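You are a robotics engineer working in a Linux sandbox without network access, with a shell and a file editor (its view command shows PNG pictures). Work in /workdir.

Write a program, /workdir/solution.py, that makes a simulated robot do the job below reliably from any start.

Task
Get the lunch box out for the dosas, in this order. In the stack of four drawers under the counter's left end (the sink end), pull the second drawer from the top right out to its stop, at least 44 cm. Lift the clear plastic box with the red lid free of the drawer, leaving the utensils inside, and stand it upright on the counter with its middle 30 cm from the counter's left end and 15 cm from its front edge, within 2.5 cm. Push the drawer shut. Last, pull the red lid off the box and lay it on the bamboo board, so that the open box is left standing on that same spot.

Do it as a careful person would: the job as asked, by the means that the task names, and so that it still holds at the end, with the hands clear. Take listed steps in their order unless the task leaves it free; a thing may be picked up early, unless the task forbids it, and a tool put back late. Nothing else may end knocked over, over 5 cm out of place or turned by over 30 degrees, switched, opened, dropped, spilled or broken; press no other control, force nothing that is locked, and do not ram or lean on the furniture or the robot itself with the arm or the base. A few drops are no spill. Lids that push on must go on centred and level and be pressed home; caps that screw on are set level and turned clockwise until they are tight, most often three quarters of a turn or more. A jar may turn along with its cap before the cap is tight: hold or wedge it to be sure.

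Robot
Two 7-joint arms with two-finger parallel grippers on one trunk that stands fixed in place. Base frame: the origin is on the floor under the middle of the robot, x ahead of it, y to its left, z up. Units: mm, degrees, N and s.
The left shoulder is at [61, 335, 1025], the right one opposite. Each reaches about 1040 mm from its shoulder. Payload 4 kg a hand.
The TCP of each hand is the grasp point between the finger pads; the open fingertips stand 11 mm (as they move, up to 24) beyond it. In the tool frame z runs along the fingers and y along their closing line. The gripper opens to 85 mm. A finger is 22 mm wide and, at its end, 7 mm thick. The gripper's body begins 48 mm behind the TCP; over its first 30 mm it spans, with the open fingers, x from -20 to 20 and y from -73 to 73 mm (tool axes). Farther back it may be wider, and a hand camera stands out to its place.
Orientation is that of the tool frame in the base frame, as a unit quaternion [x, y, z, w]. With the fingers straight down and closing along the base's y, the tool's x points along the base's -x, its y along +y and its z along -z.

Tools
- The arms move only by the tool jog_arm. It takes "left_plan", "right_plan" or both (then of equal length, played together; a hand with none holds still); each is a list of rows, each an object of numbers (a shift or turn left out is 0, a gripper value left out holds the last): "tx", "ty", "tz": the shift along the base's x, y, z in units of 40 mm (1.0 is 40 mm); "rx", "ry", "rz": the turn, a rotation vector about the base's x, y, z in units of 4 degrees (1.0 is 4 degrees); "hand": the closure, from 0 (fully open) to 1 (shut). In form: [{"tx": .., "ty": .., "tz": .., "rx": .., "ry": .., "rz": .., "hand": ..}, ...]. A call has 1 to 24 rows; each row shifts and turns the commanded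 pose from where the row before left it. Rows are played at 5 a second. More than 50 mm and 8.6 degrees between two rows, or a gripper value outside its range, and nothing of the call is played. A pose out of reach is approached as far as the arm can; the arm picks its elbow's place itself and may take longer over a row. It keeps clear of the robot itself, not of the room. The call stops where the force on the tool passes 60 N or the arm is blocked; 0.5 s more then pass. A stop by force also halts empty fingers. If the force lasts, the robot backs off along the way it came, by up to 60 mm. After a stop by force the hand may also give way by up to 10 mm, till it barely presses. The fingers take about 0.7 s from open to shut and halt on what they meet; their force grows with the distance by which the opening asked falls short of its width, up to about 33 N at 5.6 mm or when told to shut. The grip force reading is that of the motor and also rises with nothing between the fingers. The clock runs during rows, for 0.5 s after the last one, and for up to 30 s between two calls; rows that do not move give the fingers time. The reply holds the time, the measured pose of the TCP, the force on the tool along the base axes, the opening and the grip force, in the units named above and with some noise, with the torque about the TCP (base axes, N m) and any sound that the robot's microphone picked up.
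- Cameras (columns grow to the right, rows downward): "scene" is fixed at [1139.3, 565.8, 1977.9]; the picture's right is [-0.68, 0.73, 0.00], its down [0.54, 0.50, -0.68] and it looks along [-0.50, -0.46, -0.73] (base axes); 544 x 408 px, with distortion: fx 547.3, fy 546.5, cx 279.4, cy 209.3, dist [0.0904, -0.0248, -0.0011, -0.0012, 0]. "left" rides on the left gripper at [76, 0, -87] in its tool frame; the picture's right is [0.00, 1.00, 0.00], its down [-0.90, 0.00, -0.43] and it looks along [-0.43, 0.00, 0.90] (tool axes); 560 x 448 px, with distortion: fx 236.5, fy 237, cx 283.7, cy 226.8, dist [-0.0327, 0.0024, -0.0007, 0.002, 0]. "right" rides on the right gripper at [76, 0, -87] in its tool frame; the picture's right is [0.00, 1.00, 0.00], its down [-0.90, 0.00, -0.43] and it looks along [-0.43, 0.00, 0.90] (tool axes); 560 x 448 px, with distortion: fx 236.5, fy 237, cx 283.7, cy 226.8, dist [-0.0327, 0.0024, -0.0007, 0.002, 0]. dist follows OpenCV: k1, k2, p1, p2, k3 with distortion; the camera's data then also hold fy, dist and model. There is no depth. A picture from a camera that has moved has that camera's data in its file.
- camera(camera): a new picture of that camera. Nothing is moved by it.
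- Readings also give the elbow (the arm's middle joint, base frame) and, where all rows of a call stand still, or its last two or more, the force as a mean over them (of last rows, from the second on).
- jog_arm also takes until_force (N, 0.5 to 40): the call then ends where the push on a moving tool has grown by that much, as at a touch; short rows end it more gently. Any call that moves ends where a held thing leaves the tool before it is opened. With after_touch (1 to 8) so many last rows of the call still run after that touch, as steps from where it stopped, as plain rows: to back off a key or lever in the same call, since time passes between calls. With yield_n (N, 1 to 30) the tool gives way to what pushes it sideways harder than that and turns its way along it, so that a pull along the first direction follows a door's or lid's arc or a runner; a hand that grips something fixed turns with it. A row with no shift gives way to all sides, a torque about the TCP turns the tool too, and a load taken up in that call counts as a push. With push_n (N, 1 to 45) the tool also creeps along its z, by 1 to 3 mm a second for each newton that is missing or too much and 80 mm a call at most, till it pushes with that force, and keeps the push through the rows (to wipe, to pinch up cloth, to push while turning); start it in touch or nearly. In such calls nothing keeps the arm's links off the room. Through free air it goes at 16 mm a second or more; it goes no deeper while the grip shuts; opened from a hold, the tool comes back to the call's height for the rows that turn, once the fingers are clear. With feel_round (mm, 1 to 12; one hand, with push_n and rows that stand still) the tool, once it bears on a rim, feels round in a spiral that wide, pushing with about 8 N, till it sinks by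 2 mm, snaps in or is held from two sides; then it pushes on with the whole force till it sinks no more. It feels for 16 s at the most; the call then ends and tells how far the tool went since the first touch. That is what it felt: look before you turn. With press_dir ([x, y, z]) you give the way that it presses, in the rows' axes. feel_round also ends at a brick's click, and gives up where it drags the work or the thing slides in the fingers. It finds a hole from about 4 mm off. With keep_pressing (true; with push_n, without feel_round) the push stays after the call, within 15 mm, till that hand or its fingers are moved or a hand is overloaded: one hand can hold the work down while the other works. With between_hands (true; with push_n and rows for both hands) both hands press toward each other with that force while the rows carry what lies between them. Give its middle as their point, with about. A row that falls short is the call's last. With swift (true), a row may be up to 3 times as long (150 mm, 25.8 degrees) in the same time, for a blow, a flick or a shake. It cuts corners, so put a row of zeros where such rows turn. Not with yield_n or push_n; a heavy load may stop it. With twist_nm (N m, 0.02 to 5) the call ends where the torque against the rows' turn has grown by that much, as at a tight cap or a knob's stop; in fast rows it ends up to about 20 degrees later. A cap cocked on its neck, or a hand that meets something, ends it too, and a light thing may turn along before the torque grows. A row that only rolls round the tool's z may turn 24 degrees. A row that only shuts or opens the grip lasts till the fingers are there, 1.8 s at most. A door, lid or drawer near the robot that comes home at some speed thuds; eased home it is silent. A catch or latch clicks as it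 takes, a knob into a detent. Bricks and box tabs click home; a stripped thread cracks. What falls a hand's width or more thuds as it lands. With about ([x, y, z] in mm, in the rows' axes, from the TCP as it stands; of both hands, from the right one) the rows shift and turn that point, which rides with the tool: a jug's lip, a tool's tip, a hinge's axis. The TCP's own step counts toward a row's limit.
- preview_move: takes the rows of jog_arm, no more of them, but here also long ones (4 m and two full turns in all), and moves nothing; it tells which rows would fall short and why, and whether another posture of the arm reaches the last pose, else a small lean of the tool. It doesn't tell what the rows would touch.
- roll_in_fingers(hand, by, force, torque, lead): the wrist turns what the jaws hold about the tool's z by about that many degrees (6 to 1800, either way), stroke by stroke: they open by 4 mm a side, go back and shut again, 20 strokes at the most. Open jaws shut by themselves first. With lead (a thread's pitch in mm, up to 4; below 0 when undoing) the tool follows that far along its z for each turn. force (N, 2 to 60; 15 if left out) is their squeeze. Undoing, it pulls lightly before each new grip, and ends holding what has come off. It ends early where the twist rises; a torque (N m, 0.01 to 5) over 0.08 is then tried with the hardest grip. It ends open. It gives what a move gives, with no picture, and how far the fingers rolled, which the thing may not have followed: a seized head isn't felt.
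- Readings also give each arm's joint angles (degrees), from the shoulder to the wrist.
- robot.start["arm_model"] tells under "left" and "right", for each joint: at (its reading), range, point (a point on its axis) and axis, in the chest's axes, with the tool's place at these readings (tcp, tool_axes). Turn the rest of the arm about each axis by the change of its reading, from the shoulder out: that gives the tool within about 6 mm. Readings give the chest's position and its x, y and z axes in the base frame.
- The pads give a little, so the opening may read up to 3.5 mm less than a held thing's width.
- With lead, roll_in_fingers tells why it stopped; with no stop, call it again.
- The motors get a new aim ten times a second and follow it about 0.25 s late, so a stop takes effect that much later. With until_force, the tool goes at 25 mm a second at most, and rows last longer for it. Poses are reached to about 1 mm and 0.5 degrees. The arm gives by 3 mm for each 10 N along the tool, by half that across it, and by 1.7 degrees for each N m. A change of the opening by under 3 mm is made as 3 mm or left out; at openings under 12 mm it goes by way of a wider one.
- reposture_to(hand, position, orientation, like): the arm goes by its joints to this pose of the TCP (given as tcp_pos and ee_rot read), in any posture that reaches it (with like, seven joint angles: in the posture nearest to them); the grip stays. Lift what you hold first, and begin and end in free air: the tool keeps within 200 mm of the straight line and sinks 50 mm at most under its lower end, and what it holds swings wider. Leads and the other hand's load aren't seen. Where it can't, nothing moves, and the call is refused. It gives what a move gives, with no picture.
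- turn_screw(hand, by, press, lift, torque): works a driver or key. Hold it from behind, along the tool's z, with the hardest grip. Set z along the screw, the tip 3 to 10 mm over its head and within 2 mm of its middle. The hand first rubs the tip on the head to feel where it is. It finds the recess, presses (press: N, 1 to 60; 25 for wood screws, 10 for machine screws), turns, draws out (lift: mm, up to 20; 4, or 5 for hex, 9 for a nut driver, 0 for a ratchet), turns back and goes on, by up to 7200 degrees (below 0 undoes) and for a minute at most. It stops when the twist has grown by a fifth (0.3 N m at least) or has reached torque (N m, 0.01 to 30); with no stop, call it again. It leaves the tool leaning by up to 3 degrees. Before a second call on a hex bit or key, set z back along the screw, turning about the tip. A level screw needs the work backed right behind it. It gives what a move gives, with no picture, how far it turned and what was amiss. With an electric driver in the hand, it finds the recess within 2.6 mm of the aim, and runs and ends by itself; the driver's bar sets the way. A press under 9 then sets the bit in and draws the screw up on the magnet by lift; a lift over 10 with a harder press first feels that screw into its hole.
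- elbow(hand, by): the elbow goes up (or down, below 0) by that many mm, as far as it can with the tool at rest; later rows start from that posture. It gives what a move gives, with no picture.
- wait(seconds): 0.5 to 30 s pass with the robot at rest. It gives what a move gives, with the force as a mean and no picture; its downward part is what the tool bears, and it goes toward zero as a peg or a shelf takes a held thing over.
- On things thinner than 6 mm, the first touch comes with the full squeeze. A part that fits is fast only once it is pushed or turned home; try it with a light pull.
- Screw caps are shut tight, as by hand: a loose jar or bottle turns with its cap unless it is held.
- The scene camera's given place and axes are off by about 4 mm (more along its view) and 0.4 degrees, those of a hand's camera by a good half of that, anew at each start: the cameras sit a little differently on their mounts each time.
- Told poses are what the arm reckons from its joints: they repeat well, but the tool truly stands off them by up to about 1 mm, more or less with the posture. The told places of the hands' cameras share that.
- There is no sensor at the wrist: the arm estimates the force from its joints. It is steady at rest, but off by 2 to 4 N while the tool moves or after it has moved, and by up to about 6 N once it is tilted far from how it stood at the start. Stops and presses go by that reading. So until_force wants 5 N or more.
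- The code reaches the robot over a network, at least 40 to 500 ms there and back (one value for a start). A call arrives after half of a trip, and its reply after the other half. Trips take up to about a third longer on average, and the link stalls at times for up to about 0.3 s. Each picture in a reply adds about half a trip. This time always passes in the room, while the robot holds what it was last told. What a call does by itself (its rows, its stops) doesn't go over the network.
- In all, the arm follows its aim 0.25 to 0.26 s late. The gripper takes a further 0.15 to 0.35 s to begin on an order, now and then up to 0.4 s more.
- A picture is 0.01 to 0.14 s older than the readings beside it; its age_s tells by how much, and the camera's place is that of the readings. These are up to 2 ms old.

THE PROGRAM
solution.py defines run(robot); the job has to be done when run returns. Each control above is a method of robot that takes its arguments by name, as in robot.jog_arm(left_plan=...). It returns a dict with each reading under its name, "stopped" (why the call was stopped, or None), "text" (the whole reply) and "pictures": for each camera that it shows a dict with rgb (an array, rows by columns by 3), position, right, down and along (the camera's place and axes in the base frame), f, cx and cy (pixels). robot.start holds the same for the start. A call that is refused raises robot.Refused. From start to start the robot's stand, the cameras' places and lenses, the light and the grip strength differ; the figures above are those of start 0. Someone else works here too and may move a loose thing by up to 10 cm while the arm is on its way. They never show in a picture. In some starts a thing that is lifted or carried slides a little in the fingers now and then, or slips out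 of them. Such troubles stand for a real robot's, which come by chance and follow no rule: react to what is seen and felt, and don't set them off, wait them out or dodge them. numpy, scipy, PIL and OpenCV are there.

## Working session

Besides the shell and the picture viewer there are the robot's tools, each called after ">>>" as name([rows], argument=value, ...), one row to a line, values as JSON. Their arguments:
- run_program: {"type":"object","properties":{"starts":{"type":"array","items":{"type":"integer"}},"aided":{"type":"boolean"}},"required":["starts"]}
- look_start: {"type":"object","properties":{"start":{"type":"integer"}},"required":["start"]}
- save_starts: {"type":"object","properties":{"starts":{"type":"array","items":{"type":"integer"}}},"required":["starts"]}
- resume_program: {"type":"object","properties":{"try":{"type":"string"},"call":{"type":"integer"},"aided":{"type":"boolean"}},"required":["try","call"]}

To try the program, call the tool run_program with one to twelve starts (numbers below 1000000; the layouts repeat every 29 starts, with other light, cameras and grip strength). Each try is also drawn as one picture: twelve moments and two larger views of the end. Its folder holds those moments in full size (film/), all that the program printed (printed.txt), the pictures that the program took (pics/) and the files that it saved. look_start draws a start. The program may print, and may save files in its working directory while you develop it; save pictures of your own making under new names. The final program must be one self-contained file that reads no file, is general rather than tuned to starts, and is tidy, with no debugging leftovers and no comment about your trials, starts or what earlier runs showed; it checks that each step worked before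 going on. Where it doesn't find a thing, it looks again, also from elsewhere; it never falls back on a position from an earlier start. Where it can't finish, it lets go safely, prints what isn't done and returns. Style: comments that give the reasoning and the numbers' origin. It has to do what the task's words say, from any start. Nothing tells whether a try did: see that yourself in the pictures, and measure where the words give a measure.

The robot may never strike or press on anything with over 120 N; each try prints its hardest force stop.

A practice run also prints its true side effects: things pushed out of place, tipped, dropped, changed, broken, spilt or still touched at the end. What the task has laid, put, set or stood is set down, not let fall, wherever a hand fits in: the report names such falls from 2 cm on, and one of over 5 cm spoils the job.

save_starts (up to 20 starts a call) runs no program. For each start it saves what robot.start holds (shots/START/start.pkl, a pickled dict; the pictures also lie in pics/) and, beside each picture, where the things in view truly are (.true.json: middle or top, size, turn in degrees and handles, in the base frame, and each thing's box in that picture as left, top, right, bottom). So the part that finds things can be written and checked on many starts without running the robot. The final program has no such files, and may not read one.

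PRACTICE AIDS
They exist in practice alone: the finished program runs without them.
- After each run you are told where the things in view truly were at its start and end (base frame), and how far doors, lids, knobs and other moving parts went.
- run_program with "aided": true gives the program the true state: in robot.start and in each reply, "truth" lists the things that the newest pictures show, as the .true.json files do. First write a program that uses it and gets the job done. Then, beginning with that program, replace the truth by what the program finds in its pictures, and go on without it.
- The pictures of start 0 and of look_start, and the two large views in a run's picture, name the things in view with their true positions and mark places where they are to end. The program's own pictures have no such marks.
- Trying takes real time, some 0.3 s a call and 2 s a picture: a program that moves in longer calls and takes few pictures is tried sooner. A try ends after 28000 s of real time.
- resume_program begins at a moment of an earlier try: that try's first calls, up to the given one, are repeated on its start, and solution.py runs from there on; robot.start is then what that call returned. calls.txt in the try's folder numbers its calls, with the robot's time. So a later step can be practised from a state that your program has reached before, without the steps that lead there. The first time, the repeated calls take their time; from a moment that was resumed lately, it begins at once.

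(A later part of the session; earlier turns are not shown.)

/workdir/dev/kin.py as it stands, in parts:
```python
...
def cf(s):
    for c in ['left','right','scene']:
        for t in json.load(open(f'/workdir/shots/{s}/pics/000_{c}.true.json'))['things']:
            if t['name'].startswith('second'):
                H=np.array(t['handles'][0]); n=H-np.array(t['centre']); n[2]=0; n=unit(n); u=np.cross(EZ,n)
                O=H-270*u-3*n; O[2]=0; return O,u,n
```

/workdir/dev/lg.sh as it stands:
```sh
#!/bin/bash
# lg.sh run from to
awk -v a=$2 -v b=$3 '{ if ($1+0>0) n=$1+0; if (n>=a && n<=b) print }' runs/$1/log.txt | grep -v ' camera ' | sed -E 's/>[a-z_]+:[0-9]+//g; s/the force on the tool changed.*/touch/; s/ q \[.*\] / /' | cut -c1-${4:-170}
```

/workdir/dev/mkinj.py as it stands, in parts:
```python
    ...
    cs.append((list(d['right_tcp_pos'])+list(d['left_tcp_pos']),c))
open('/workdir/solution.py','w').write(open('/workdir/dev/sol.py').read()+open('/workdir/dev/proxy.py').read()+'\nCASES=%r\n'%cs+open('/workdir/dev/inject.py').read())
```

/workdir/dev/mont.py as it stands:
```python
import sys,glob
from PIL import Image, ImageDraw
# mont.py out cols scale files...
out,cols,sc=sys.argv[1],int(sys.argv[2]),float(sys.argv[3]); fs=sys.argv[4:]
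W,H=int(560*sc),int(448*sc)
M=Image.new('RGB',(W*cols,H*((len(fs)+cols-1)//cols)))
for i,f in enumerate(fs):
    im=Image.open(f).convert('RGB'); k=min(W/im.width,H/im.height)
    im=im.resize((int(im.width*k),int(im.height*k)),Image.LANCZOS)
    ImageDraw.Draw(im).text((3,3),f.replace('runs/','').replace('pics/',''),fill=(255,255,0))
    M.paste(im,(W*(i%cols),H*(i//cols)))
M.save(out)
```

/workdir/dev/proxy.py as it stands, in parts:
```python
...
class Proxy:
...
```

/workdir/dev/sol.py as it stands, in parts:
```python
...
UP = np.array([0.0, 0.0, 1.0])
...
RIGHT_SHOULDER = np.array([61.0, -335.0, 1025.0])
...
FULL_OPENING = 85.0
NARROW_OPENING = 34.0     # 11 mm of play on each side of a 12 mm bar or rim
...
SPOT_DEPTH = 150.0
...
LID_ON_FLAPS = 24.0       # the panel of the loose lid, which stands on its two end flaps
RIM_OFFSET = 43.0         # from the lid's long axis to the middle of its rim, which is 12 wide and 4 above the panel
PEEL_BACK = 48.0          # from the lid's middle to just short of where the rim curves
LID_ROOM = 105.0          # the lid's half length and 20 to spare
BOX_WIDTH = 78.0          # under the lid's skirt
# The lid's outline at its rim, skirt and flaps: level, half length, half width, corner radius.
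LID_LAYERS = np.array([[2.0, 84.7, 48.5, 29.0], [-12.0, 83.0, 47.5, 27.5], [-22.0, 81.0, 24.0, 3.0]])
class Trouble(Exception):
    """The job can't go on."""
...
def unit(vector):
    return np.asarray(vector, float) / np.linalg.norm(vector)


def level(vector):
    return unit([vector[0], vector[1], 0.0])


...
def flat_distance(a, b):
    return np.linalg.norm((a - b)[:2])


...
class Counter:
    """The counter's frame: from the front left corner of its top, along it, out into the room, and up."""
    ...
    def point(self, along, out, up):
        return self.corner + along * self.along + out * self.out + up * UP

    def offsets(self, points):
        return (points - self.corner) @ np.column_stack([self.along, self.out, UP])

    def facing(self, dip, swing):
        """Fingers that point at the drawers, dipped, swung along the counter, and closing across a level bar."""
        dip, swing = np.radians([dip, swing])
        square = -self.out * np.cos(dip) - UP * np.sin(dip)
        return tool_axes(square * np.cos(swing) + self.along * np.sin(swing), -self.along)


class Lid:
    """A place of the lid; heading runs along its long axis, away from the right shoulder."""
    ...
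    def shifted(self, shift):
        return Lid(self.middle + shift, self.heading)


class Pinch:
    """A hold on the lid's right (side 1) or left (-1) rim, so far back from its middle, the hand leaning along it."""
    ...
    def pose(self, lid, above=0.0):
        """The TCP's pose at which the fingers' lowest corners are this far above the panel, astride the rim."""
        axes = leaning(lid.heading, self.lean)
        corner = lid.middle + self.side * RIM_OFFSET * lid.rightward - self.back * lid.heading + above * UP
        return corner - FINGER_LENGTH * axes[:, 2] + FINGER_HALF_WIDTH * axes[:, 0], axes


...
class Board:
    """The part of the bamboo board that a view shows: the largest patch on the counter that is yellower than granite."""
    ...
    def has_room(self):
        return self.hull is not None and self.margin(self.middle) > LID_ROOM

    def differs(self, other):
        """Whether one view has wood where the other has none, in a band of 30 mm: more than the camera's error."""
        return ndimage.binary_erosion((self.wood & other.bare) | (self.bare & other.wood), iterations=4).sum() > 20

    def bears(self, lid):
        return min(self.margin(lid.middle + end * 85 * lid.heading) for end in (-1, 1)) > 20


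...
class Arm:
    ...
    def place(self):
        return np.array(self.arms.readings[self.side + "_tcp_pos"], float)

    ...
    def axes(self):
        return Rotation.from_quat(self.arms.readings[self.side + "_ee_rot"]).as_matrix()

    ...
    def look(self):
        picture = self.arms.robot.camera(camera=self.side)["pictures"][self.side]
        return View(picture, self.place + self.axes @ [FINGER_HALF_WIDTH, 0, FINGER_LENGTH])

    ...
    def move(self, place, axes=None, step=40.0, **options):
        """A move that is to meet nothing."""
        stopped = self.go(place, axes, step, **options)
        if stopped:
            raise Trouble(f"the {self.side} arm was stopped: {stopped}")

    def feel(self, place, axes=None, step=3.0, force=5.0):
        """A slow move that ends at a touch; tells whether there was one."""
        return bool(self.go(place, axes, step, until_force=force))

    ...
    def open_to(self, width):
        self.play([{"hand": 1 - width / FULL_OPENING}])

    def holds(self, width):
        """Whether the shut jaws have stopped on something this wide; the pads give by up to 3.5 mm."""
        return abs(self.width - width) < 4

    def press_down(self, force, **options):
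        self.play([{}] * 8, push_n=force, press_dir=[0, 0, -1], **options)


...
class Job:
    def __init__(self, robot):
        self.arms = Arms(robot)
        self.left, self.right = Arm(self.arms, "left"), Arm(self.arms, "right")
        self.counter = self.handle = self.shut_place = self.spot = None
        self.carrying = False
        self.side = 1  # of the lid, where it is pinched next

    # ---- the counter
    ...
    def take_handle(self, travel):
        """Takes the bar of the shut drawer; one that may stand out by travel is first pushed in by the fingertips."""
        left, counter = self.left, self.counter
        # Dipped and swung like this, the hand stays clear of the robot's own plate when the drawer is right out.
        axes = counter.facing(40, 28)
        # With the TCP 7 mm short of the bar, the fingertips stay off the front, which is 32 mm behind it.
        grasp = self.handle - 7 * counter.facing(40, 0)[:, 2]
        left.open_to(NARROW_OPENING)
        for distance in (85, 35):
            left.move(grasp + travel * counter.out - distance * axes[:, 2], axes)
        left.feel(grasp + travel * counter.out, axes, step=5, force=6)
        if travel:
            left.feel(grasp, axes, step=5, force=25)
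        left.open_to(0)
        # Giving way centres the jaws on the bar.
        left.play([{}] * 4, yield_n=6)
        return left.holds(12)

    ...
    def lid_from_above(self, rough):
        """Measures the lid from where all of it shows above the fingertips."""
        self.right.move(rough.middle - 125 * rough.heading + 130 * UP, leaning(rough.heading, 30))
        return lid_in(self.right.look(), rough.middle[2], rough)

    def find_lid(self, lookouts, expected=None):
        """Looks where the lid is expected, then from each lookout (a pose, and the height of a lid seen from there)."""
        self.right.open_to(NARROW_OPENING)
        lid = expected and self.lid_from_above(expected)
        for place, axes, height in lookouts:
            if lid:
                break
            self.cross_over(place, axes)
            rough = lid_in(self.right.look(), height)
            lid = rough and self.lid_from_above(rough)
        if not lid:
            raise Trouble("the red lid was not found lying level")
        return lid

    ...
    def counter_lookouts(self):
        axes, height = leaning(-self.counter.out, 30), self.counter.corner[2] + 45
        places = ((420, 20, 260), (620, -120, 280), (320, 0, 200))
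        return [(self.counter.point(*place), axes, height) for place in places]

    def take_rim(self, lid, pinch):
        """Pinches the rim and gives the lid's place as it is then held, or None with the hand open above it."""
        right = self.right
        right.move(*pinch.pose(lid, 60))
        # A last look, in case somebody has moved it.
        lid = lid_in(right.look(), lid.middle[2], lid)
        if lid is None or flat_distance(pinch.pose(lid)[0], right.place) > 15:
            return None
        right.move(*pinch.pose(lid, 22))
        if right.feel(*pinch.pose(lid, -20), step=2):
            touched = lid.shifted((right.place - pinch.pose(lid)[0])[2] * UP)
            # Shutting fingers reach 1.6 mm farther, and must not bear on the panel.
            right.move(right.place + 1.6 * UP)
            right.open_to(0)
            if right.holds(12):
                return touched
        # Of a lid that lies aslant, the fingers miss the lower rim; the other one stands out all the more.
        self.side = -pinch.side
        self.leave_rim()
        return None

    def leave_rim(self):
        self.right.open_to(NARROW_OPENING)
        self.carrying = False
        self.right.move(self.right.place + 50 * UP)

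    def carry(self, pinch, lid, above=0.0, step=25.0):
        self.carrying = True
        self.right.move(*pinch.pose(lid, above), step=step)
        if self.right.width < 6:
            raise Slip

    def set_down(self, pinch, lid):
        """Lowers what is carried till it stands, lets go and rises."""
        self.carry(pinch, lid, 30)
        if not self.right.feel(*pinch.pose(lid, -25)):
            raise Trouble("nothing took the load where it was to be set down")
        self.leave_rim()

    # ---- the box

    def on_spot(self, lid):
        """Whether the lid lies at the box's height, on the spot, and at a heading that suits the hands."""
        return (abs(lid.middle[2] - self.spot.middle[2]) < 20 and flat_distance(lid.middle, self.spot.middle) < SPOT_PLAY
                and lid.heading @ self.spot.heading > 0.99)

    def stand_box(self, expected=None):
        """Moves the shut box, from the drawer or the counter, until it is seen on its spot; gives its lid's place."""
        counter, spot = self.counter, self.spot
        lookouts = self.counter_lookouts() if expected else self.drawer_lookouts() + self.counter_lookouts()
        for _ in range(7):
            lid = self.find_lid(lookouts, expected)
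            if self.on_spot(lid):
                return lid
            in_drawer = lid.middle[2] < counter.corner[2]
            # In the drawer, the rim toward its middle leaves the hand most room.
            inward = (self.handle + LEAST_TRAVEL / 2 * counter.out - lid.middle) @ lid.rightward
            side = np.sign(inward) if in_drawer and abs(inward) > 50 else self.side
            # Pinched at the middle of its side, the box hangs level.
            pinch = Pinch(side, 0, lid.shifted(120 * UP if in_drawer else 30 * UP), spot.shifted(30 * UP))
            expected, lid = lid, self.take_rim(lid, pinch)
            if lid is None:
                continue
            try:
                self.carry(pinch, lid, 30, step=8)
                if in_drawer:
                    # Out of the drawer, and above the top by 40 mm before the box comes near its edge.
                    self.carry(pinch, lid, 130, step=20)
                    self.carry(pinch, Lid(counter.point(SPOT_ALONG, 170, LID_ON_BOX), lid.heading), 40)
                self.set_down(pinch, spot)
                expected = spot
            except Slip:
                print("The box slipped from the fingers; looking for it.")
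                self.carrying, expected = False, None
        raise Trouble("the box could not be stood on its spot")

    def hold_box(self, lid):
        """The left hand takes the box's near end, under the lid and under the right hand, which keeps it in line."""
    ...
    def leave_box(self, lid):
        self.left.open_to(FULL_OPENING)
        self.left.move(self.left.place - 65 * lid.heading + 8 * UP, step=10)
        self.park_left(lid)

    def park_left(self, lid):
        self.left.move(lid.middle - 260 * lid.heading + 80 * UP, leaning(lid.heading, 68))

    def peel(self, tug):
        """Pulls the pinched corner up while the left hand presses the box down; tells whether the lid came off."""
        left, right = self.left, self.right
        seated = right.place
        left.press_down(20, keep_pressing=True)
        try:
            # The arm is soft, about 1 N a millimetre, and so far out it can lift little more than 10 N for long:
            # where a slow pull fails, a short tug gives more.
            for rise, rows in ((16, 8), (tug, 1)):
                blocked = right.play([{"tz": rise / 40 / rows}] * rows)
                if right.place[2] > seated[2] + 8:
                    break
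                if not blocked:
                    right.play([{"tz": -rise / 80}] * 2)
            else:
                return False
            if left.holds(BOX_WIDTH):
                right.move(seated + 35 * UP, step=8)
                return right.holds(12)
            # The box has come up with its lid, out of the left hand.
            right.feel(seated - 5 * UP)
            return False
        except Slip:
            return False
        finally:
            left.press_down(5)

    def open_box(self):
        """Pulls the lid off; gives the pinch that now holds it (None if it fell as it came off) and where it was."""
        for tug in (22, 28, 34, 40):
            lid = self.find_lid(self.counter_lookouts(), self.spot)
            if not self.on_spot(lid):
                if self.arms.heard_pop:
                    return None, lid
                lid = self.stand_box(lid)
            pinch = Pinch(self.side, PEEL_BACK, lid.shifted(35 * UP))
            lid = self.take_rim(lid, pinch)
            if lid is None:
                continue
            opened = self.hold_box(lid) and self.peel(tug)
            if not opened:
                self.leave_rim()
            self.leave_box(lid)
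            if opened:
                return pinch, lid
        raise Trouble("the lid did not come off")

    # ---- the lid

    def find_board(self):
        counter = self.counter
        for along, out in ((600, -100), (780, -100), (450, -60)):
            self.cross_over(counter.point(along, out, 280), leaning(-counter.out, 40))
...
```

>>> run_program(starts=[200,202,203,205,207,208,209,210])

```text
start 200: the program ran to its end; ended at 165 s after 95 calls; force stops 0; side effects: none; picture: runs/029_start200/film.png
truly, at the start (base frame, mm): second left drawer unit drawer middle [842.0, -7.0, 636.0], slid to 0.0 (shut 0.0, open 475.0); counter front strip top [295.0, -519.0, 900.0], turned -128.0 degrees
truly, at the end (base frame, mm): second left drawer unit drawer middle [842.0, -7.0, 636.0], slid to -0.0 (shut 0.0, open 475.0); food box middle [751.0, 19.0, 930.0], turned 176.0 degrees; counter front strip top [295.0, -519.0, 900.0], turned -128.0 degrees; lid middle [713.0, -464.0, 936.0], turned 168.0 degrees; water jug middle [880.0, -165.0, 972.0], turned 72.0 degrees; bamboo board middle [713.0, -471.0, 909.0], turned -128.0 degrees; top left drawer unit drawer middle [842.0, -7.0, 780.0], slid to 0.0 (shut 0.0, open 475.0)
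truly, parts that move: second left drawer unit drawer slides from 0 (shut) to 475 (open) mm: 0 at the start, 0 to 469.1 on the way, -0 at the end; kitchen scale tare button slides from 0 (shut) to 2 (open) mm: -0 at the start, -0 to -0 on the way, -0 at the end; top left drawer unit drawer slides from 0 (shut) to 475 (open) mm: 0 at the start, 0 to 0 on the way, 0 at the end; third left drawer unit drawer slides from 0 (shut) to 475 (open) mm: 0 at the start, 0 to 0 on the way, 0 at the end; left pan cupboard door turns from 0 (shut) to 108 (open) degrees: 0 at the start, 0 to 0 on the way, 0 at the end
CASE leftrim
Done: the open box stands on its spot, the drawer is shut and the lid lies on the board.
spot [747.  20.]

start 202: the program ran to its end; ended at 232 s after 111 calls; force stops 0; side effects: flour scoop was pushed out of place; picture: runs/029_start202/film.png
truly, at the start (base frame, mm): second left drawer unit drawer middle [845.0, -170.0, 636.0], slid to 0.0 (shut 0.0, open 475.0); counter front strip top [240.0, -610.0, 900.0], turned -135.0 degrees
truly, at the end (base frame, mm): second left drawer unit drawer middle [845.0, -170.0, 636.0], slid to 0.0 (shut 0.0, open 475.0); food box middle [757.0, -125.0, 930.0], turned 167.0 degrees; counter front strip top [240.0, -610.0, 900.0], turned -135.0 degrees; lid middle [658.0, -604.0, 936.0], turned 156.0 degrees; water jug middle [864.0, -331.0, 972.0], turned 65.0 degrees; bamboo board middle [660.0, -614.0, 909.0], turned -135.0 degrees; top left drawer unit drawer middle [845.0, -170.0, 780.0], slid to 0.0 (shut 0.0, open 475.0)
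truly, parts that move: second left drawer unit drawer slides from 0 (shut) to 475 (open) mm: 0 at the start, 0 to 475 on the way, 0 at the end; kitchen scale tare button slides from 0 (shut) to 2 (open) mm: -0 at the start, -0 to -0 on the way, -0 at the end; top left drawer unit drawer slides from 0 (shut) to 475 (open) mm: 0 at the start, 0 to 0 on the way, 0 at the end; third left drawer unit drawer slides from 0 (shut) to 475 (open) mm: 0 at the start, 0 to 0 on the way, 0 at the end; left pan cupboard door turns from 0 (shut) to 108 (open) degrees: 0 at the start, 0 to 0 on the way, 0 at the end
CASE c3
The box slipped from the fingers; looking for it.
Done: the open box stands on its spot, the drawer is shut and the lid lies on the board.
spot [ 754. -126.]

start 203: the program ran to its end; ended at 216 s after 117 calls; force stops 0; side effects: none; picture: runs/029_start203/film.png
truly, at the start (base frame, mm): second left drawer unit drawer middle [829.0, -261.0, 636.0], slid to 0.0 (shut 0.0, open 475.0); counter front strip top [178.0, -631.0, 900.0], turned -142.0 degrees
truly, at the end (base frame, mm): second left drawer unit drawer middle [829.0, -261.0, 636.0], slid to -0.0 (shut 0.0, open 475.0); food box middle [747.0, -212.0, 930.0], turned 162.0 degrees; counter front strip top [178.0, -631.0, 900.0], turned -142.0 degrees; lid middle [591.0, -671.0, 936.0], turned 147.0 degrees; water jug middle [829.0, -423.0, 972.0], turned 58.0 degrees; bamboo board middle [595.0, -682.0, 909.0], turned -142.0 degrees; top left drawer unit drawer middle [829.0, -261.0, 780.0], slid to 0.0 (shut 0.0, open 475.0)
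truly, parts that move: second left drawer unit drawer slides from 0 (shut) to 475 (open) mm: 0 at the start, 0 to 475 on the way, -0 at the end; kitchen scale tare button slides from 0 (shut) to 2 (open) mm: -0 at the start, -0 to -0 on the way, -0 at the end; top left drawer unit drawer slides from 0 (shut) to 475 (open) mm: 0 at the start, 0 to 0 on the way, 0 at the end; third left drawer unit drawer slides from 0 (shut) to 475 (open) mm: 0 at the start, 0 to 0 on the way, 0 at the end; left pan cupboard door turns from 0 (shut) to 108 (open) degrees: 0 at the start, 0 to 0 on the way, 0 at the end
CASE pop
Done: the open box stands on its spot, the drawer is shut and the lid lies on the board.
spot [ 744. -213.]

start 205: the program ran to its end; ended at 192 s after 112 calls; force stops 0; side effects: none; picture: runs/029_start205/film.png
truly, at the start (base frame, mm): second left drawer unit drawer middle [864.0, -98.0, 636.0], slid to 0.0 (shut 0.0, open 475.0); counter front strip top [280.0, -566.0, 900.0], turned -133.0 degrees
truly, at the end (base frame, mm): second left drawer unit drawer middle [864.0, -98.0, 636.0], slid to 0.4 (shut 0.0, open 475.0); food box middle [772.0, -61.0, 930.0], turned 171.0 degrees; counter front strip top [280.0, -566.0, 900.0], turned -133.0 degrees; lid middle [701.0, -544.0, 936.0], turned 162.0 degrees; water jug middle [890.0, -258.0, 972.0], turned 67.0 degrees; bamboo board middle [700.0, -551.0, 909.0], turned -133.0 degrees; top left drawer unit drawer middle [864.0, -98.0, 780.0], slid to 0.0 (shut 0.0, open 475.0)
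truly, parts that move: second left drawer unit drawer slides from 0 (shut) to 475 (open) mm: 0 at the start, 0 to 475 on the way, 0.4 at the end; kitchen scale tare button slides from 0 (shut) to 2 (open) mm: -0 at the start, -0 to -0 on the way, -0 at the end; top left drawer unit drawer slides from 0 (shut) to 475 (open) mm: 0 at the start, 0 to 0 on the way, 0 at the end; third left drawer unit drawer slides from 0 (shut) to 475 (open) mm: 0 at the start, 0 to 0 on the way, 0 at the end; left pan cupboard door turns from 0 (shut) to 108 (open) degrees: 0 at the start, 0 to 0 on the way, 0 at the end
CASE c3
The box slipped from the fingers; looking for it.
Done: the open box stands on its spot, the drawer is shut and the lid lies on the board.
spot [770. -62.]

start 207: the program ran to its end; ended at 266 s after 131 calls; force stops 0; side effects: none; picture: runs/029_start207/film.png
truly, at the start (base frame, mm): second left drawer unit drawer middle [838.0, -12.0, 636.0], slid to 0.0 (shut 0.0, open 475.0)
truly, at the end (base frame, mm): second left drawer unit drawer middle [838.0, -12.0, 636.0], slid to 0.0 (shut 0.0, open 475.0); food box middle [744.0, 25.0, 930.0], turned 176.0 degrees; counter front strip top [293.0, -526.0, 900.0], turned -128.0 degrees; lid middle [710.0, -456.0, 936.0], turned 169.0 degrees; water jug middle [876.0, -170.0, 972.0], turned 72.0 degrees; bamboo board middle [710.0, -476.0, 909.0], turned -128.0 degrees; top left drawer unit drawer middle [838.0, -12.0, 780.0], slid to 0.0 (shut 0.0, open 475.0)
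truly, parts that move: second left drawer unit drawer slides from 0 (shut) to 475 (open) mm: 0 at the start, 0 to 463.3 on the way, 0 at the end; kitchen scale tare button slides from 0 (shut) to 2 (open) mm: -0 at the start, -0 to -0 on the way, -0 at the end; top left drawer unit drawer slides from 0 (shut) to 475 (open) mm: 0 at the start, 0 to 0 on the way, 0 at the end; third left drawer unit drawer slides from 0 (shut) to 475 (open) mm: 0 at the start, 0 to 0 on the way, 0 at the end; left pan cupboard door turns from 0 (shut) to 108 (open) degrees: 0 at the start, 0 to 0 on the way, 0 at the end
CASE pop
Done: the open box stands on its spot, the drawer is shut and the lid lies on the board.
spot [739.  14.]

start 208: the program ran to its end; ended at 184 s after 106 calls; force stops 0; side effects: none; picture: runs/029_start208/film.png
truly, at the start (base frame, mm): second left drawer unit drawer middle [835.0, -97.0, 636.0], slid to 0.0 (shut 0.0, open 475.0)
truly, at the end (base frame, mm): second left drawer unit drawer middle [835.0, -97.0, 636.0], slid to 0.0 (shut 0.0, open 475.0); food box middle [748.0, -69.0, 930.0], turned 171.0 degrees; counter front strip top [259.0, -576.0, 900.0], turned -132.0 degrees; lid middle [673.0, -553.0, 936.0], turned 160.0 degrees; water jug middle [863.0, -256.0, 972.0], turned 68.0 degrees; bamboo board middle [678.0, -552.0, 909.0], turned -132.0 degrees; top left drawer unit drawer middle [835.0, -97.0, 780.0], slid to 0.0 (shut 0.0, open 475.0)
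truly, parts that move: second left drawer unit drawer slides from 0 (shut) to 475 (open) mm: 0 at the start, 0 to 475 on the way, 0 at the end; kitchen scale tare button slides from 0 (shut) to 2 (open) mm: -0 at the start, -0 to -0 on the way, -0 at the end; top left drawer unit drawer slides from 0 (shut) to 475 (open) mm: 0 at the start, 0 to 0 on the way, 0 at the end; third left drawer unit drawer slides from 0 (shut) to 475 (open) mm: 0 at the start, 0 to 0 on the way, 0 at the end; left pan cupboard door turns from 0 (shut) to 108 (open) degrees: 0 at the start, 0 to 0 on the way, 0 at the end
CASE ajar
Done: the open box stands on its spot, the drawer is shut and the lid lies on the board.
spot [743. -65.]

start 209: the program ran to its end; ended at 191 s after 100 calls; force stops 0; side effects: none; picture: runs/029_start209/film.png
truly, at the start (base frame, mm): second left drawer unit drawer middle [876.0, -151.0, 636.0], slid to 0.0 (shut 0.0, open 475.0); counter front strip top [286.0, -611.0, 900.0], turned -133.0 degrees
truly, at the end (base frame, mm): second left drawer unit drawer middle [876.0, -151.0, 636.0], slid to -0.0 (shut 0.0, open 475.0); food box middle [790.0, -114.0, 930.0], turned 167.0 degrees; counter front strip top [286.0, -611.0, 900.0], turned -133.0 degrees; lid middle [706.0, -592.0, 936.0], turned 157.0 degrees; water jug middle [900.0, -311.0, 972.0], turned 67.0 degrees; bamboo board middle [706.0, -601.0, 909.0], turned -133.0 degrees; top left drawer unit drawer middle [876.0, -151.0, 780.0], slid to 0.0 (shut 0.0, open 475.0)
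truly, parts that move: second left drawer unit drawer slides from 0 (shut) to 475 (open) mm: 0 at the start, 0 to 475 on the way, -0 at the end; kitchen scale tare button slides from 0 (shut) to 2 (open) mm: -0 at the start, -0 to -0 on the way, -0 at the end; top left drawer unit drawer slides from 0 (shut) to 475 (open) mm: 0 at the start, 0 to 0 on the way, 0 at the end; third left drawer unit drawer slides from 0 (shut) to 475 (open) mm: 0 at the start, 0 to 0 on the way, 0 at the end; left pan cupboard door turns from 0 (shut) to 108 (open) degrees: 0 at the start, 0 to 0 on the way, 0 at the end
CASE shut
Done: the open box stands on its spot, the drawer is shut and the lid lies on the board.
spot [ 784. -112.]

start 210: the program ran to its end; ended at 171 s after 93 calls; force stops 0; side effects: none; picture: runs/029_start210/film.png
truly, at the start (base frame, mm): second left drawer unit drawer middle [839.0, -26.0, 636.0], slid to 0.0 (shut 0.0, open 475.0); counter front strip top [284.0, -528.0, 900.0], turned -129.0 degrees
truly, at the end (base frame, mm): second left drawer unit drawer middle [839.0, -26.0, 636.0], slid to 0.0 (shut 0.0, open 475.0); food box middle [745.0, 5.0, 930.0], turned 176.0 degrees; counter front strip top [284.0, -528.0, 900.0], turned -129.0 degrees; water jug middle [874.0, -184.0, 972.0], turned 71.0 degrees; lid middle [625.0, -539.0, 936.0], turned 175.0 degrees; bamboo board middle [702.0, -487.0, 909.0], turned -129.0 degrees; top left drawer unit drawer middle [839.0, -26.0, 780.0], slid to 0.0 (shut 0.0, open 475.0)
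truly, parts that move: second left drawer unit drawer slides from 0 (shut) to 475 (open) mm: 0 at the start, 0 to 470.1 on the way, 0 at the end; kitchen scale tare button slides from 0 (shut) to 2 (open) mm: -0 at the start, -0 to -0 on the way, -0 at the end; top left drawer unit drawer slides from 0 (shut) to 475 (open) mm: 0 at the start, 0 to 0 on the way, 0 at the end; third left drawer unit drawer slides from 0 (shut) to 475 (open) mm: 0 at the start, 0 to 0 on the way, 0 at the end; left pan cupboard door turns from 0 (shut) to 108 (open) degrees: 0 at the start, 0 to 0 on the way, 0 at the end
CASE board
Done: the open box stands on its spot, the drawer is shut and the lid lies on the board.
spot [743.   3.]
```

```bash
cd /workdir; ls runs/029_start210/pics | grep png | tail -5 | tr '\n' ' '; f=($(ls runs/029_start210/pics/*_right.png | tail -3)); g=($(ls runs/029_start208/pics/*_right.png | tail -3)); python3 dev/mont.py /tmp/m.png 3 0.75 ${f[@]} ${g[@]}
```

```text
080_right.png 082_right.png 104_right.png 112_right.png 116_right.png 
```

View /tmp/m.png

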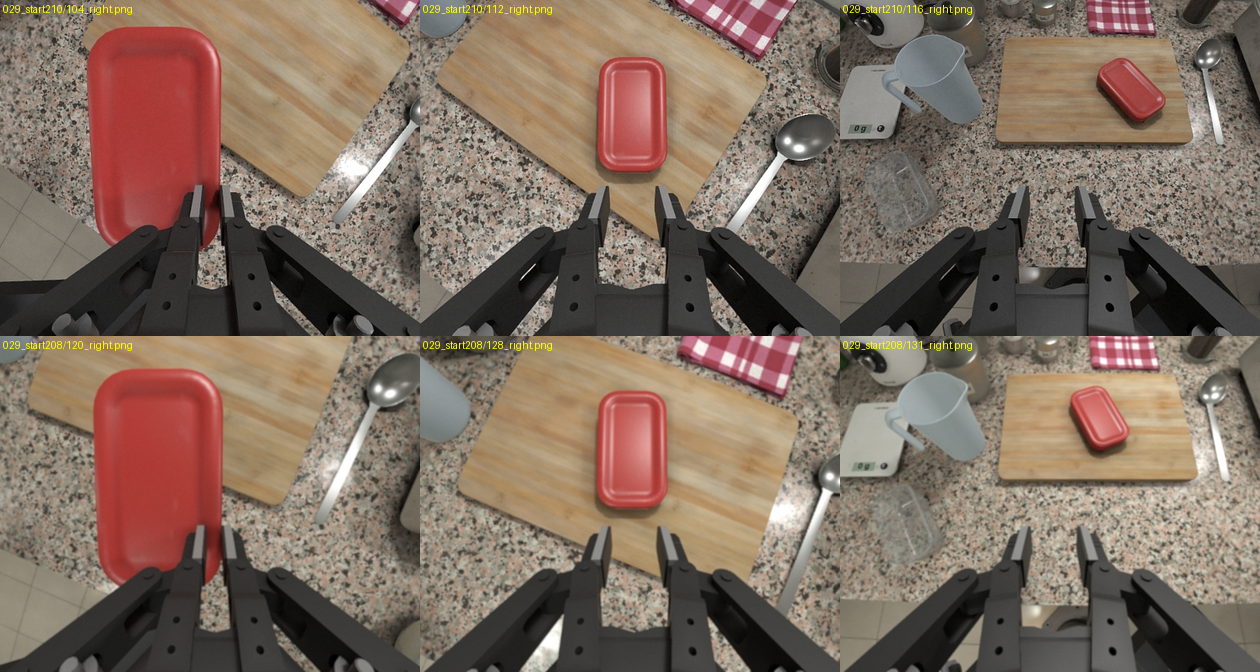

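```bash
cd /workdir; cat > dev/ed.py <<'E'
class Ed:
    def __init__(s,p='/workdir/dev/sol.py'): s.p=p; s.s=open(p).read()
    def rep(s,a,b,n=1):
        assert s.s.count(a)==n,(a,s.s.count(a)); s.s=s.s.replace(a,b)
    def between(s,a,b,new):
        i=s.s.index(a); j=s.s.index(b,i); s.s=s.s[:i]+new+s.s[j:]
    def save(s): open(s.p,'w').write(s.s)
E
sed -n '/def hold_box/,$p' dev/sol.py | head -150 | tail -75; tail -12 runs/018_start51/calls.txt; tail -8 runs/018_start51/log.txt | cut -c1-200
```

```text
    # ---- the lid

    def find_board(self):
        counter = self.counter
        for along, out in ((600, -100), (780, -100), (450, -60)):
            self.cross_over(counter.point(along, out, 280), leaning(-counter.out, 40))
            board = Board(self.right.look(), counter)
            if board.has_room():
                return board
        raise Trouble("the bamboo board was not found")

    def lay_lid(self):
        counter, right = self.counter, self.right
        board = self.find_board()
        self.left.open_to(FULL_OPENING)
        self.left.move(counter.point(250, 200, 100), counter.facing(35, 10))
        self.park_left(self.spot)
        pinch, lid = self.open_box()
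        for _ in range(5):
            expected = lid
            try:
                if pinch:
                    # Low along the free strip behind the front edge, then in toward the board.
                    heading = level(board.middle - RIGHT_SHOULDER)
                    along = counter.offsets(board.middle)[0]
                    self.carry(pinch, Lid(counter.point(along - 150, -150, 95), unit(lid.heading + heading)))
                    # The board may have been moved meanwhile.
                    self.carry(pinch, Lid(board.middle - 200 * heading, heading), 160)
                    again = Board(right.look(), counter)
                    if again.has_room() and again.differs(board):
                        board = again
                    expected = Lid(board.middle + LID_ON_FLAPS * UP, heading)
                    self.set_down(pinch, expected)
            except Slip:
                print("The lid slipped from the fingers; looking for it.")
                self.carrying, expected = False, None
            lid = self.find_lid(self.counter_lookouts(), expected)
            board = self.find_board()
            if board.bears(lid):
                return
            pinch = Pinch(self.side, 0, lid.shifted(60 * UP), Lid(board.middle + 50 * UP, lid.heading))
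            held = self.take_rim(self.lid_from_above(lid) or lid, pinch)
            if held:
                self.carry(pinch, held, 60, step=10)
            else:
                pinch = None
        raise Trouble("the lid could not be laid on the board")

    # ---- giving up

    def let_go(self):
        """Sets down what is carried on whatever lies below, opens both hands and draws them back."""
        if self.carrying:
            self.right.feel(self.right.place - 330 * UP, step=5)
        for arm in (self.right, self.left):
            arm.open_to(min(arm.width + 22, FULL_OPENING))
            arm.feel(arm.place - 70 * arm.axes[:, 2], step=5, force=10)


def run(robot):
    job = Job(robot)
    steps = [("find the counter", job.survey), ("pull the drawer out", job.open_drawer),
             ("stand the box on the counter", job.stand_box), ("shut the drawer", job.shut_drawer),
             ("pull the lid off and lay it on the board", job.lay_lid)]
    for index, (_, step) in enumerate(steps):
        try:
            step()
        except (Trouble, Slip, robot.Refused) as trouble:
            print(f"Stopped: {trouble}. Not done: " + "; ".join(name for name, _ in steps[index:]) + ".")
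            try:
                job.let_go()
            except (Slip, robot.Refused):
                print("The hands could not be drawn back.")
            return
    print("Done: the open box stands on its spot, the drawer is shut and the lid lies on the board.")
97 173.9 s camera
98 178.3 s jog_arm
99 178.6 s camera
100 181.9 s jog_arm
101 182.3 s camera
102 186.3 s jog_arm
103 187.9 s jog_arm
104 189.8 s jog_arm
105 192.2 s jog_arm
106 192.6 s camera
107 194.5 s jog_arm
108 194.9 s camera
      ! ["stopped in row 14 (right hand): the force on the tool changed by as much as was asked; the commanded pose now lies on the row's line, as far along as the tool got"]
lay error [ 0.4  0.2 -6.9]
103 t188 open_to:73 R [668.7, -644.9, 960.9] F [0.6, -0.2, 0.1] w 33.9 q [-34, 40, -12, 69, 8, 48, -1] 
104 t190  R [667.8, -646.2, 1010.7] F [-2.1, -1.0, -1.7] w 33.9 q [-34, 38, -12, 64, 7, 56, 0] 
105 t192  R [607.6, -570.6, 1096.8] F [-1.5, -0.2, -2.1] w 33.9 q [-33, 19, -13, 82, 7, 50, -4] 
106 camera right look:79 [('food box', [826.0, -133.0, 930.0], 165.0, 0, None), ('bamboo board', [706.0, -614.0, 909.0], -138.0, 0, None), ('lid', [739.0, -253.0, 908.0], 162.0, 180, None)]
107 t194  L [629.1, -77.7, 1113.4] F [1.1, -2.7, -1.5] w 85.1 q [79, 30, 46, 99, -79, -12, 50] 
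108 camera left look:79 [('food box', [826.0, -133.0, 930.0], 165.0, 0, None), ('bamboo board', [706.0, -614.0, 909.0], -138.0, 0, None), ('lid', [739.0, -253.0, 908.0], 162.0, 180, None)]
```

```bash
cd /workdir; python3 - <<'E'
import sys; sys.path.insert(0,'dev')
from ed import Ed
e=Ed()
e.between("    def open_box(self):","    # ---- the lid\n",'''    def open_box(self):
        """Leaves the lid in the right hand, unless it fell as it came off."""
        # The board is looked for while no lid blocks the camera.
        self.board = self.find_board()
        self.left.open_to(FULL_OPENING)
        self.left.move(self.counter.point(250, 200, 100), self.counter.facing(35, 10))
        self.park_left(self.spot)
        for tug in (22, 28, 34, 40):
            lid = self.find_lid(self.counter_lookouts(), self.spot)
            if not self.on_spot(lid):
                if self.arms.heard_pop:
                    return
                lid = self.stand_box(lid)
            lid = self.take_rim(lid, Pinch(self.side, PEEL_BACK, lid.shifted(35 * UP)))
            if lid is None:
                continue
            opened = self.hold_box(lid) and self.peel(tug)
            if not opened:
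                self.leave_rim()
            self.leave_box(lid)
            if opened:
                return
        raise Trouble("the lid did not come off")

''')
e.between("    def lay_lid(self):","    # ---- giving up",'''    def carry_to_board(self):
        """Takes the held lid low along the free strip behind the front edge, then in to the board; gives its place."""
        counter, middle = self.counter, self.board.middle
        heading = level(middle - RIGHT_SHOULDER)
        halfway = unit(heading + level(self.right.axes[:, 2]))
        self.carry(Lid(counter.point(counter.offsets(middle)[0] - 150, -SPOT_DEPTH, 95), halfway))
        # A last look past the lid, in case somebody has moved the board; it shows only a part of it.
        self.carry(Lid(middle - 200 * heading, heading), 160)
        again = Board(self.right.look(), counter)
        if again.has_room() and again.differs(self.board):
            middle = again.middle
        laid = Lid(middle + LID_ON_FLAPS * UP, heading)
        self.set_down(laid)
        return laid

    def lay_lid(self):
        """Lays the lid down, and picks it up again from wherever it lies until it is seen on the board."""
        lid = None
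        for _ in range(6):
            try:
                if lid:
                    lid = self.lid_from_above(lid) or lid
                    pinch = Pinch(self.side, 0, lid.shifted(80 * UP), Lid(self.board.middle + 50 * UP, lid.heading))
                    if held := self.take_rim(lid, pinch):
                        # High enough to clear the open box.
                        self.carry(held, 80, step=10)
                if self.pinch:
                    lid = self.carry_to_board()
            except Slip:
                print("The lid slipped from the fingers; looking for it.")
                self.pinch = lid = None
            lid = self.find_lid(self.counter_lookouts(), lid)
            self.board = self.find_board()
            if self.board.bears(lid):
                return
        raise Trouble("the lid could not be laid on the board")

''')
e.rep('''        self.counter = self.handle = self.shut_place = self.spot = None
        self.carrying = False
        self.side = 1  # of the lid, where it is pinched next
''','''        self.counter = self.spot = self.handle = self.shut_place = self.board = None
        self.pinch = None  # how the right hand holds the lid, if it does
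        self.side = 1      # the side of the lid that is pinched next
''')
e.rep('''            if right.holds(12):
                return touched
''','''            if right.holds(12):
                self.pinch = pinch
                return touched
''')
e.rep('''        self.right.open_to(NARROW_OPENING)
        self.carrying = False
''','''        self.right.open_to(NARROW_OPENING)
        self.pinch = None
''')
e.between("    def carry(self, pinch","    # ---- the box",'''    def carry(self, lid, above=0.0, step=25.0):
        self.right.move(*self.pinch.pose(lid, above), step=step)
        if self.right.width < 6:
            raise Slip

    def set_down(self, lid):
        """Lowers what is carried till it stands, lets go and rises."""
        self.carry(lid, 30)
        if not self.right.feel(*self.pinch.pose(lid, -30)):
            raise Trouble("nothing took the load where it was to be set down")
        self.leave_rim()

''')
e.rep("self.carry(pinch, ","self.carry(",3)
e.rep("self.set_down(pinch, spot)","self.set_down(spot)")
e.rep("self.carrying, expected = False, None","self.pinch = expected = None")
e.rep("        if self.carrying:\n","        if self.pinch:\n")
e.rep('''             ("pull the lid off and lay it on the board", job.lay_lid)]''','''             ("pull the lid off", job.open_box), ("lay the lid on the board", job.lay_lid)]''')
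e.rep('''        seated = right.place
        left.press_down(20''','''        standing, seated = left.place, right.place
        left.press_down(20''')
e.rep('''        finally:
            left.press_down(5)
''','''        finally:
            # The press is eased off, and the box goes back to where it stood if the pull has dragged it.
            left.press_down(5)
            if flat_distance(left.place, standing) > 3:
                left.feel(np.append(standing[:2], left.place[2]), force=10)
''')
e.save()
E
cat > dev/e2.py <<'E'

def run(robot):
    D=Proxy(robot); job=Job(D)
    job.counter=Counter(np.array(CO),np.array(CN))
    job.right.open_to(34)
    job.left.move(job.counter.point(250,200,150))
    job.board=job.find_board()
    job.lay_lid()
E
python3 - <<'E'
import sys; sys.path.insert(0,'/workdir/dev')
from kin import *
O,u,n=cf(51%29); O=O+12*u; O[2]=900
open('/workdir/solution.py','w').write(open('/workdir/dev/sol.py').read()+open('/workdir/dev/proxy.py').read()+'\nCO=%r\nCN=%r\n'%(O.tolist(),n.tolist())+open('/workdir/dev/e2.py').read())
E
```

```text
(no output)
```

>>> resume_program(try="018_start51", call=105)

```text
start 51: the program crashed; ended at 330 s after 93 calls; force stops 0; side effects: none; picture: runs/030_start51/film.png
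truly, at the start (base frame, mm): second left drawer unit drawer middle [908.0, -177.0, 636.0], slid to 0.0 (shut 0.0, open 475.0); counter front strip top [286.0, -594.0, 900.0], turned -138.0 degrees
truly, at the end (base frame, mm): 
truly, parts that move: second left drawer unit drawer slides from 0 (shut) to 475 (open) mm: 0 at the start, 0 to 475 on the way, 0.1 at the end; kitchen scale tare button slides from 0 (shut) to 2 (open) mm: -0 at the start, -0 to -0 on the way, -0 at the end; top left drawer unit drawer slides from 0 (shut) to 475 (open) mm: 0 at the start, 0 to 0 on the way, 0 at the end; third left drawer unit drawer slides from 0 (shut) to 475 (open) mm: 0 at the start, 0 to 0 on the way, 0 at the end; left pan cupboard door turns from 0 (shut) to 108 (open) degrees: 0 at the start, 0 to 0 on the way, 0 at the end; dial turns from 0 (shut) to 355 (open) degrees: 0 at the start, 0 to 0 on the way, 0 at the end
Traceback (most recent call last):
  File "solution.py", line 921, in run
    job.lay_lid()
    ~~~~~~~~~~~^^
  File "solution.py", line 841, in lay_lid
    raise Trouble("the lid could not be laid on the board")
<run_path>.Trouble: the lid could not be laid on the board
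```

```bash
cd /workdir; dev/lg.sh 030_start51 1 30 130; f=($(ls runs/030_start51/pics/*_right.png)); python3 dev/mont.py /tmp/m.png 3 0.8 ${f[2]} ${f[3]} ${f[6]}
```

```text
1 t194 open_to:459 R [606.5, -570.0, 1097.3] F [-1.3, -2.0, -1.0] w 33.9 
2 t197  L [614.5, 153.5, 1049.9] F [1.8, -1.8, -1.9] w 85.1 
3 t198 cross_over:624 R [606.8, -570.2, 1180.2] F [-2.7, -0.7, -0.4] w 33.9 
4 t201 cross_over:625 R [559.8, -302.9, 1180.8] F [-0.3, 1.4, -1.0] w 33.9 
6 t202 open_to:459 R [559.9, -303.0, 1180.4] F [-1.2, 0.5, -0.8] w 33.9 
7 t204 cross_over:625 R [610.2, -92.1, 1158.7] F [-1.2, -0.6, -0.8] w 33.9 
9 t207 lid_from_above:603 R [620.2, -218.5, 1040.0] F [-1.8, 1.4, -0.2] w 33.9 
11 t209 cross_over:624 R [620.3, -219.3, 1179.6] F [-1.6, 1.3, -2.0] w 33.9 
12 t211 cross_over:625 R [559.8, -302.8, 1180.4] F [-0.3, 0.1, -2.4] w 33.9 
14 t213 lid_from_above:603 R [621.1, -217.5, 1043.1] F [-2.3, 1.1, -0.4] w 33.9 
16 t216 take_rim:647 R [727.4, -298.4, 999.1] F [-0.7, 0.8, -0.5] w 33.9 
18 t217 take_rim:652 R [727.5, -297.4, 958.0] F [-1.4, -0.7, -0.9] w 33.9 
19 t221 take_rim:653 R [727.3, -297.7, 932.2] F [-1.1, 1.1, 1.6] w 33.9 {'until_force': 5.0}
      ! ["stopped in row 15 (right hand): touch
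20 t222 take_rim:656 R [727.7, -297.6, 933.4] F [-0.2, 0.8, 0.5] w 33.9 
21 t224 open_to:459 R [727.7, -297.6, 933.7] F [-2.3, 0.0, 0.6] w 2.9 
22 t226 open_to:459 R [727.7, -297.6, 933.7] F [-1.8, -0.1, -0.1] w 33.9 
23 t227 leave_rim:669 R [727.6, -298.2, 983.4] F [-2.5, 1.5, -1.7] w 33.9 
24 t228 open_to:459 R [727.7, -298.2, 983.6] F [-2.7, 1.4, -0.9] w 33.9 
25 t229 lid_from_above:603 R [619.9, -219.0, 1043.2] F [-0.7, 1.5, -1.0] w 33.9 
27 t232 cross_over:624 R [619.5, -218.0, 1179.6] F [0.3, 1.5, -0.5] w 33.9 
28 t233 cross_over:625 R [559.4, -302.9, 1180.4] F [-1.6, -0.8, -0.6] w 33.9 
30 t236 lid_from_above:603 R [622.5, -215.9, 1042.7] F [-1.1, -0.4, -0.7] w 33.9 
```

View /tmp/m.png

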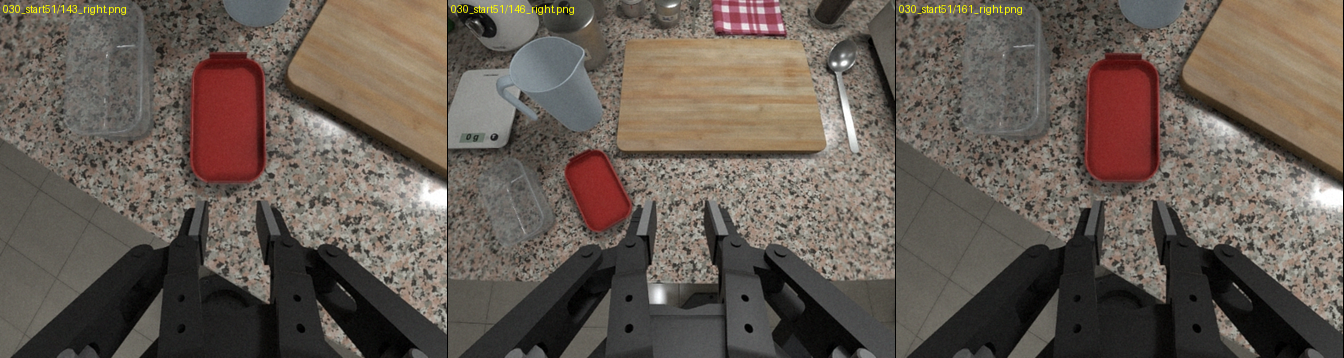

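```bash
cd /workdir; python3 - <<'E'
import sys; sys.path.insert(0,'dev')
from ed import Ed
e=Ed()
e.rep('''BOX_WIDTH = 78.0          # under the lid's skirt
''','''BAR_WIDTH = 12.0
RIM_WIDTH = 12.0
SKIRT_WIDTH = 3.0         # what the same pinch takes of a lid that has fallen upside down
BOX_WIDTH = 78.0          # under the lid's skirt
''')
e.rep("from the lid's long axis to the middle of its rim, which is 12 wide and 4 above the panel","from the lid's long axis to the middle of its rim, which stands 4 mm above the panel")
e.rep("left.holds(12)","left.holds(BAR_WIDTH)",2)
e.rep("            if right.holds(12):","            if right.holds(RIM_WIDTH) or right.holds(SKIRT_WIDTH):")
e.rep("return right.holds(12)","return right.holds(RIM_WIDTH)")
e.rep("        return abs(self.width - width) < 4\n","        return abs(self.width - width) < min(4, width / 2)\n")
e.rep("        if self.right.width < 6:","        if self.right.width < SKIRT_WIDTH / 2:")
e.save()
from kin import *
O,u,n=cf(51%29); O=O+12*u; O[2]=900
open('/workdir/solution.py','w').write(open('/workdir/dev/sol.py').read()+open('/workdir/dev/proxy.py').read()+'\nCO=%r\nCN=%r\n'%(O.tolist(),n.tolist())+open('/workdir/dev/e2.py').read())
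E
```

```text
(no output)
```

>>> resume_program(try="018_start51", call=105)

```text
start 51: the program ran to its end; ended at 313 s after 72 calls; force stops 0; side effects: none; picture: runs/031_start51/film.png
truly, at the start (base frame, mm): second left drawer unit drawer middle [908.0, -177.0, 636.0], slid to 0.0 (shut 0.0, open 475.0); counter front strip top [286.0, -594.0, 900.0], turned -138.0 degrees
truly, at the end (base frame, mm): second left drawer unit drawer middle [908.0, -177.0, 636.0], slid to 0.1 (shut 0.0, open 475.0); food box middle [826.0, -133.0, 930.0], turned 165.0 degrees; counter front strip top [286.0, -594.0, 900.0], turned -138.0 degrees; water jug middle [920.0, -339.0, 972.0], turned 62.0 degrees; lid middle [700.0, -609.0, 926.0], turned 157.0 degrees; bamboo board middle [706.0, -614.0, 909.0], turned -138.0 degrees
truly, parts that move: second left drawer unit drawer slides from 0 (shut) to 475 (open) mm: 0 at the start, 0 to 0.1 on the way, 0.1 at the end; top left drawer unit drawer slides from 0 (shut) to 475 (open) mm: 0 at the start, 0 to 0 on the way, 0 at the end; kitchen scale tare button slides from 0 (shut) to 2 (open) mm: -0 at the start, -0 to -0 on the way, -0 at the end; dial turns from 0 (shut) to 355 (open) degrees: 0 at the start, 0 to 0 on the way, 0 at the end
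The lid slipped from the fingers; looking for it.
The lid slipped from the fingers; looking for it.
```

```bash
cd /workdir; dev/lg.sh 031_start51 19 72 150 | grep -vE 'cross_over|lid_from_above'; grep -h 'left the tool' runs/031_start51/log.txt | cut -c1-250
```

```text
19 t223 take_rim:656 R [726.6, -297.7, 932.3] F [-2.8, 0.5, 1.5] w 33.9 {'until_force': 5.0}
      ! ["stopped in row 17 (right hand): touch
20 t224 take_rim:659 R [727.4, -297.9, 933.3] F [-1.2, 0.9, -0.4] w 33.9 
21 t226 open_to:462 R [727.3, -297.8, 933.4] F [-1.4, 0.6, -0.1] w 2.9 
22 t228 carry:675 R [727.0, -297.2, 1013.3] F [-0.2, 1.1, -0.2] w 2.9 
23 t230 carry:675 R [614.4, -349.7, 1020.6] F [-1.4, 0.0, -1.0] w 0.0 
      ! ['stopped in row 6 (right hand): the held thing left the tool; the commanded pose is now the measured one']
24 t232 open_to:462 R [614.5, -349.5, 1020.6] F [-1.1, 0.2, -0.9] w 33.9 
35 t248 take_rim:650 R [646.1, -369.0, 999.6] F [-1.2, 0.0, -0.8] w 33.9 
37 t250 take_rim:655 R [646.2, -369.8, 959.4] F [-2.0, 0.9, 0.5] w 33.9 
38 t255 take_rim:656 R [646.2, -370.3, 932.2] F [-1.1, 0.3, 2.9] w 33.9 {'until_force': 5.0}
      ! ["stopped in row 18 (right hand): touch
39 t256 take_rim:659 R [646.2, -370.0, 933.0] F [-1.4, 1.7, -0.2] w 33.9 
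40 t257 open_to:462 R [646.3, -370.1, 933.4] F [-1.3, 1.6, -0.5] w 2.9 
41 t259 carry:675 R [647.2, -370.2, 984.1] F [-1.0, 1.5, -1.3] w 0.0 
      ! ['stopped in row 6 (right hand): the held thing left the tool; the commanded pose is now the measured one']
42 t261 open_to:462 R [647.2, -370.2, 983.9] F [-0.7, 1.6, -1.1] w 33.9 
53 t278 take_rim:650 R [645.2, -373.3, 1002.6] F [-0.9, 0.8, -0.9] w 33.9 
55 t281 take_rim:655 R [646.7, -373.9, 958.4] F [0.0, 0.5, 0.6] w 33.9 
56 t285 take_rim:656 R [646.1, -374.1, 932.3] F [-1.8, 1.5, 1.5] w 33.9 {'until_force': 5.0}
      ! ["stopped in row 17 (right hand): touch
57 t286 take_rim:659 R [646.2, -373.9, 933.3] F [-0.7, 1.5, -0.2] w 33.9 
58 t287 open_to:462 R [646.2, -373.9, 933.4] F [-0.7, 1.5, -0.3] w 2.9 
59 t290 carry:675 R [645.9, -373.8, 1013.1] F [-0.8, 0.1, 0.2] w 2.9 
60 t291 carry:675 R [615.7, -352.5, 1020.7] F [-1.2, 0.4, -1.4] w 2.9 
61 t294 carry:675 R [502.4, -573.2, 1104.7] F [-2.5, 1.9, -2.0] w 2.9 
63 t298 carry:675 R [686.6, -654.0, 997.3] F [-1.2, 0.4, -1.1] w 3.2 
64 t301 set_down:682 R [684.8, -654.4, 959.2] F [-2.3, -0.8, 1.7] w 2.9 {'until_force': 5.0}
      ! ["stopped in row 15 (right hand): touch
65 t303 open_to:462 R [684.8, -654.4, 959.1] F [-1.7, -0.2, 0.4] w 33.9 
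66 t304 leave_rim:672 R [683.9, -654.1, 1009.5] F [-0.4, -1.5, -1.7] w 33.9 
67 t305 open_to:462 R [684.1, -654.5, 1009.4] F [-0.4, -1.5, -1.6] w 33.9 
      ! ['stopped in row 6 (right hand): the held thing left the tool; the commanded pose is now the measured one']
      ! ['stopped in row 6 (right hand): the held thing left the tool; the commanded pose is now the measured one']
```

```bash
cd /workdir; python3 - <<'E'
import sys; sys.path.insert(0,'dev')
from ed import Ed
e=Ed()
e.between("    def lay_lid(self):","    # ---- giving up",'''    def lay_lid(self):
        """Picks the lid up again from wherever it has fallen, until it has been laid down and is seen on the board."""
        lid = None
        for _ in range(8):
            laid = None
            try:
                if lid:
                    lid = self.lid_from_above(lid) or lid
                    pinch = Pinch(self.side, 0, lid.shifted(80 * UP), Lid(self.board.middle + 50 * UP, lid.heading))
                    if held := self.take_rim(lid, pinch):
                        # High enough to clear the open box.
                        self.carry(held, 80, step=10)
                if self.pinch:
                    laid = self.carry_to_board()
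            except Slip:
                print("The lid slipped from the fingers; looking for it.")
                self.pinch = None
            lid = self.find_lid(self.counter_lookouts(), laid)
            self.board = self.find_board()
            if laid and self.board.bears(lid):
                return
        raise Trouble("the lid could not be laid on the board")

''')
e.save()
E
cat dev/sol.py dev/proxy.py > solution.py
```

```text
(no output)
```

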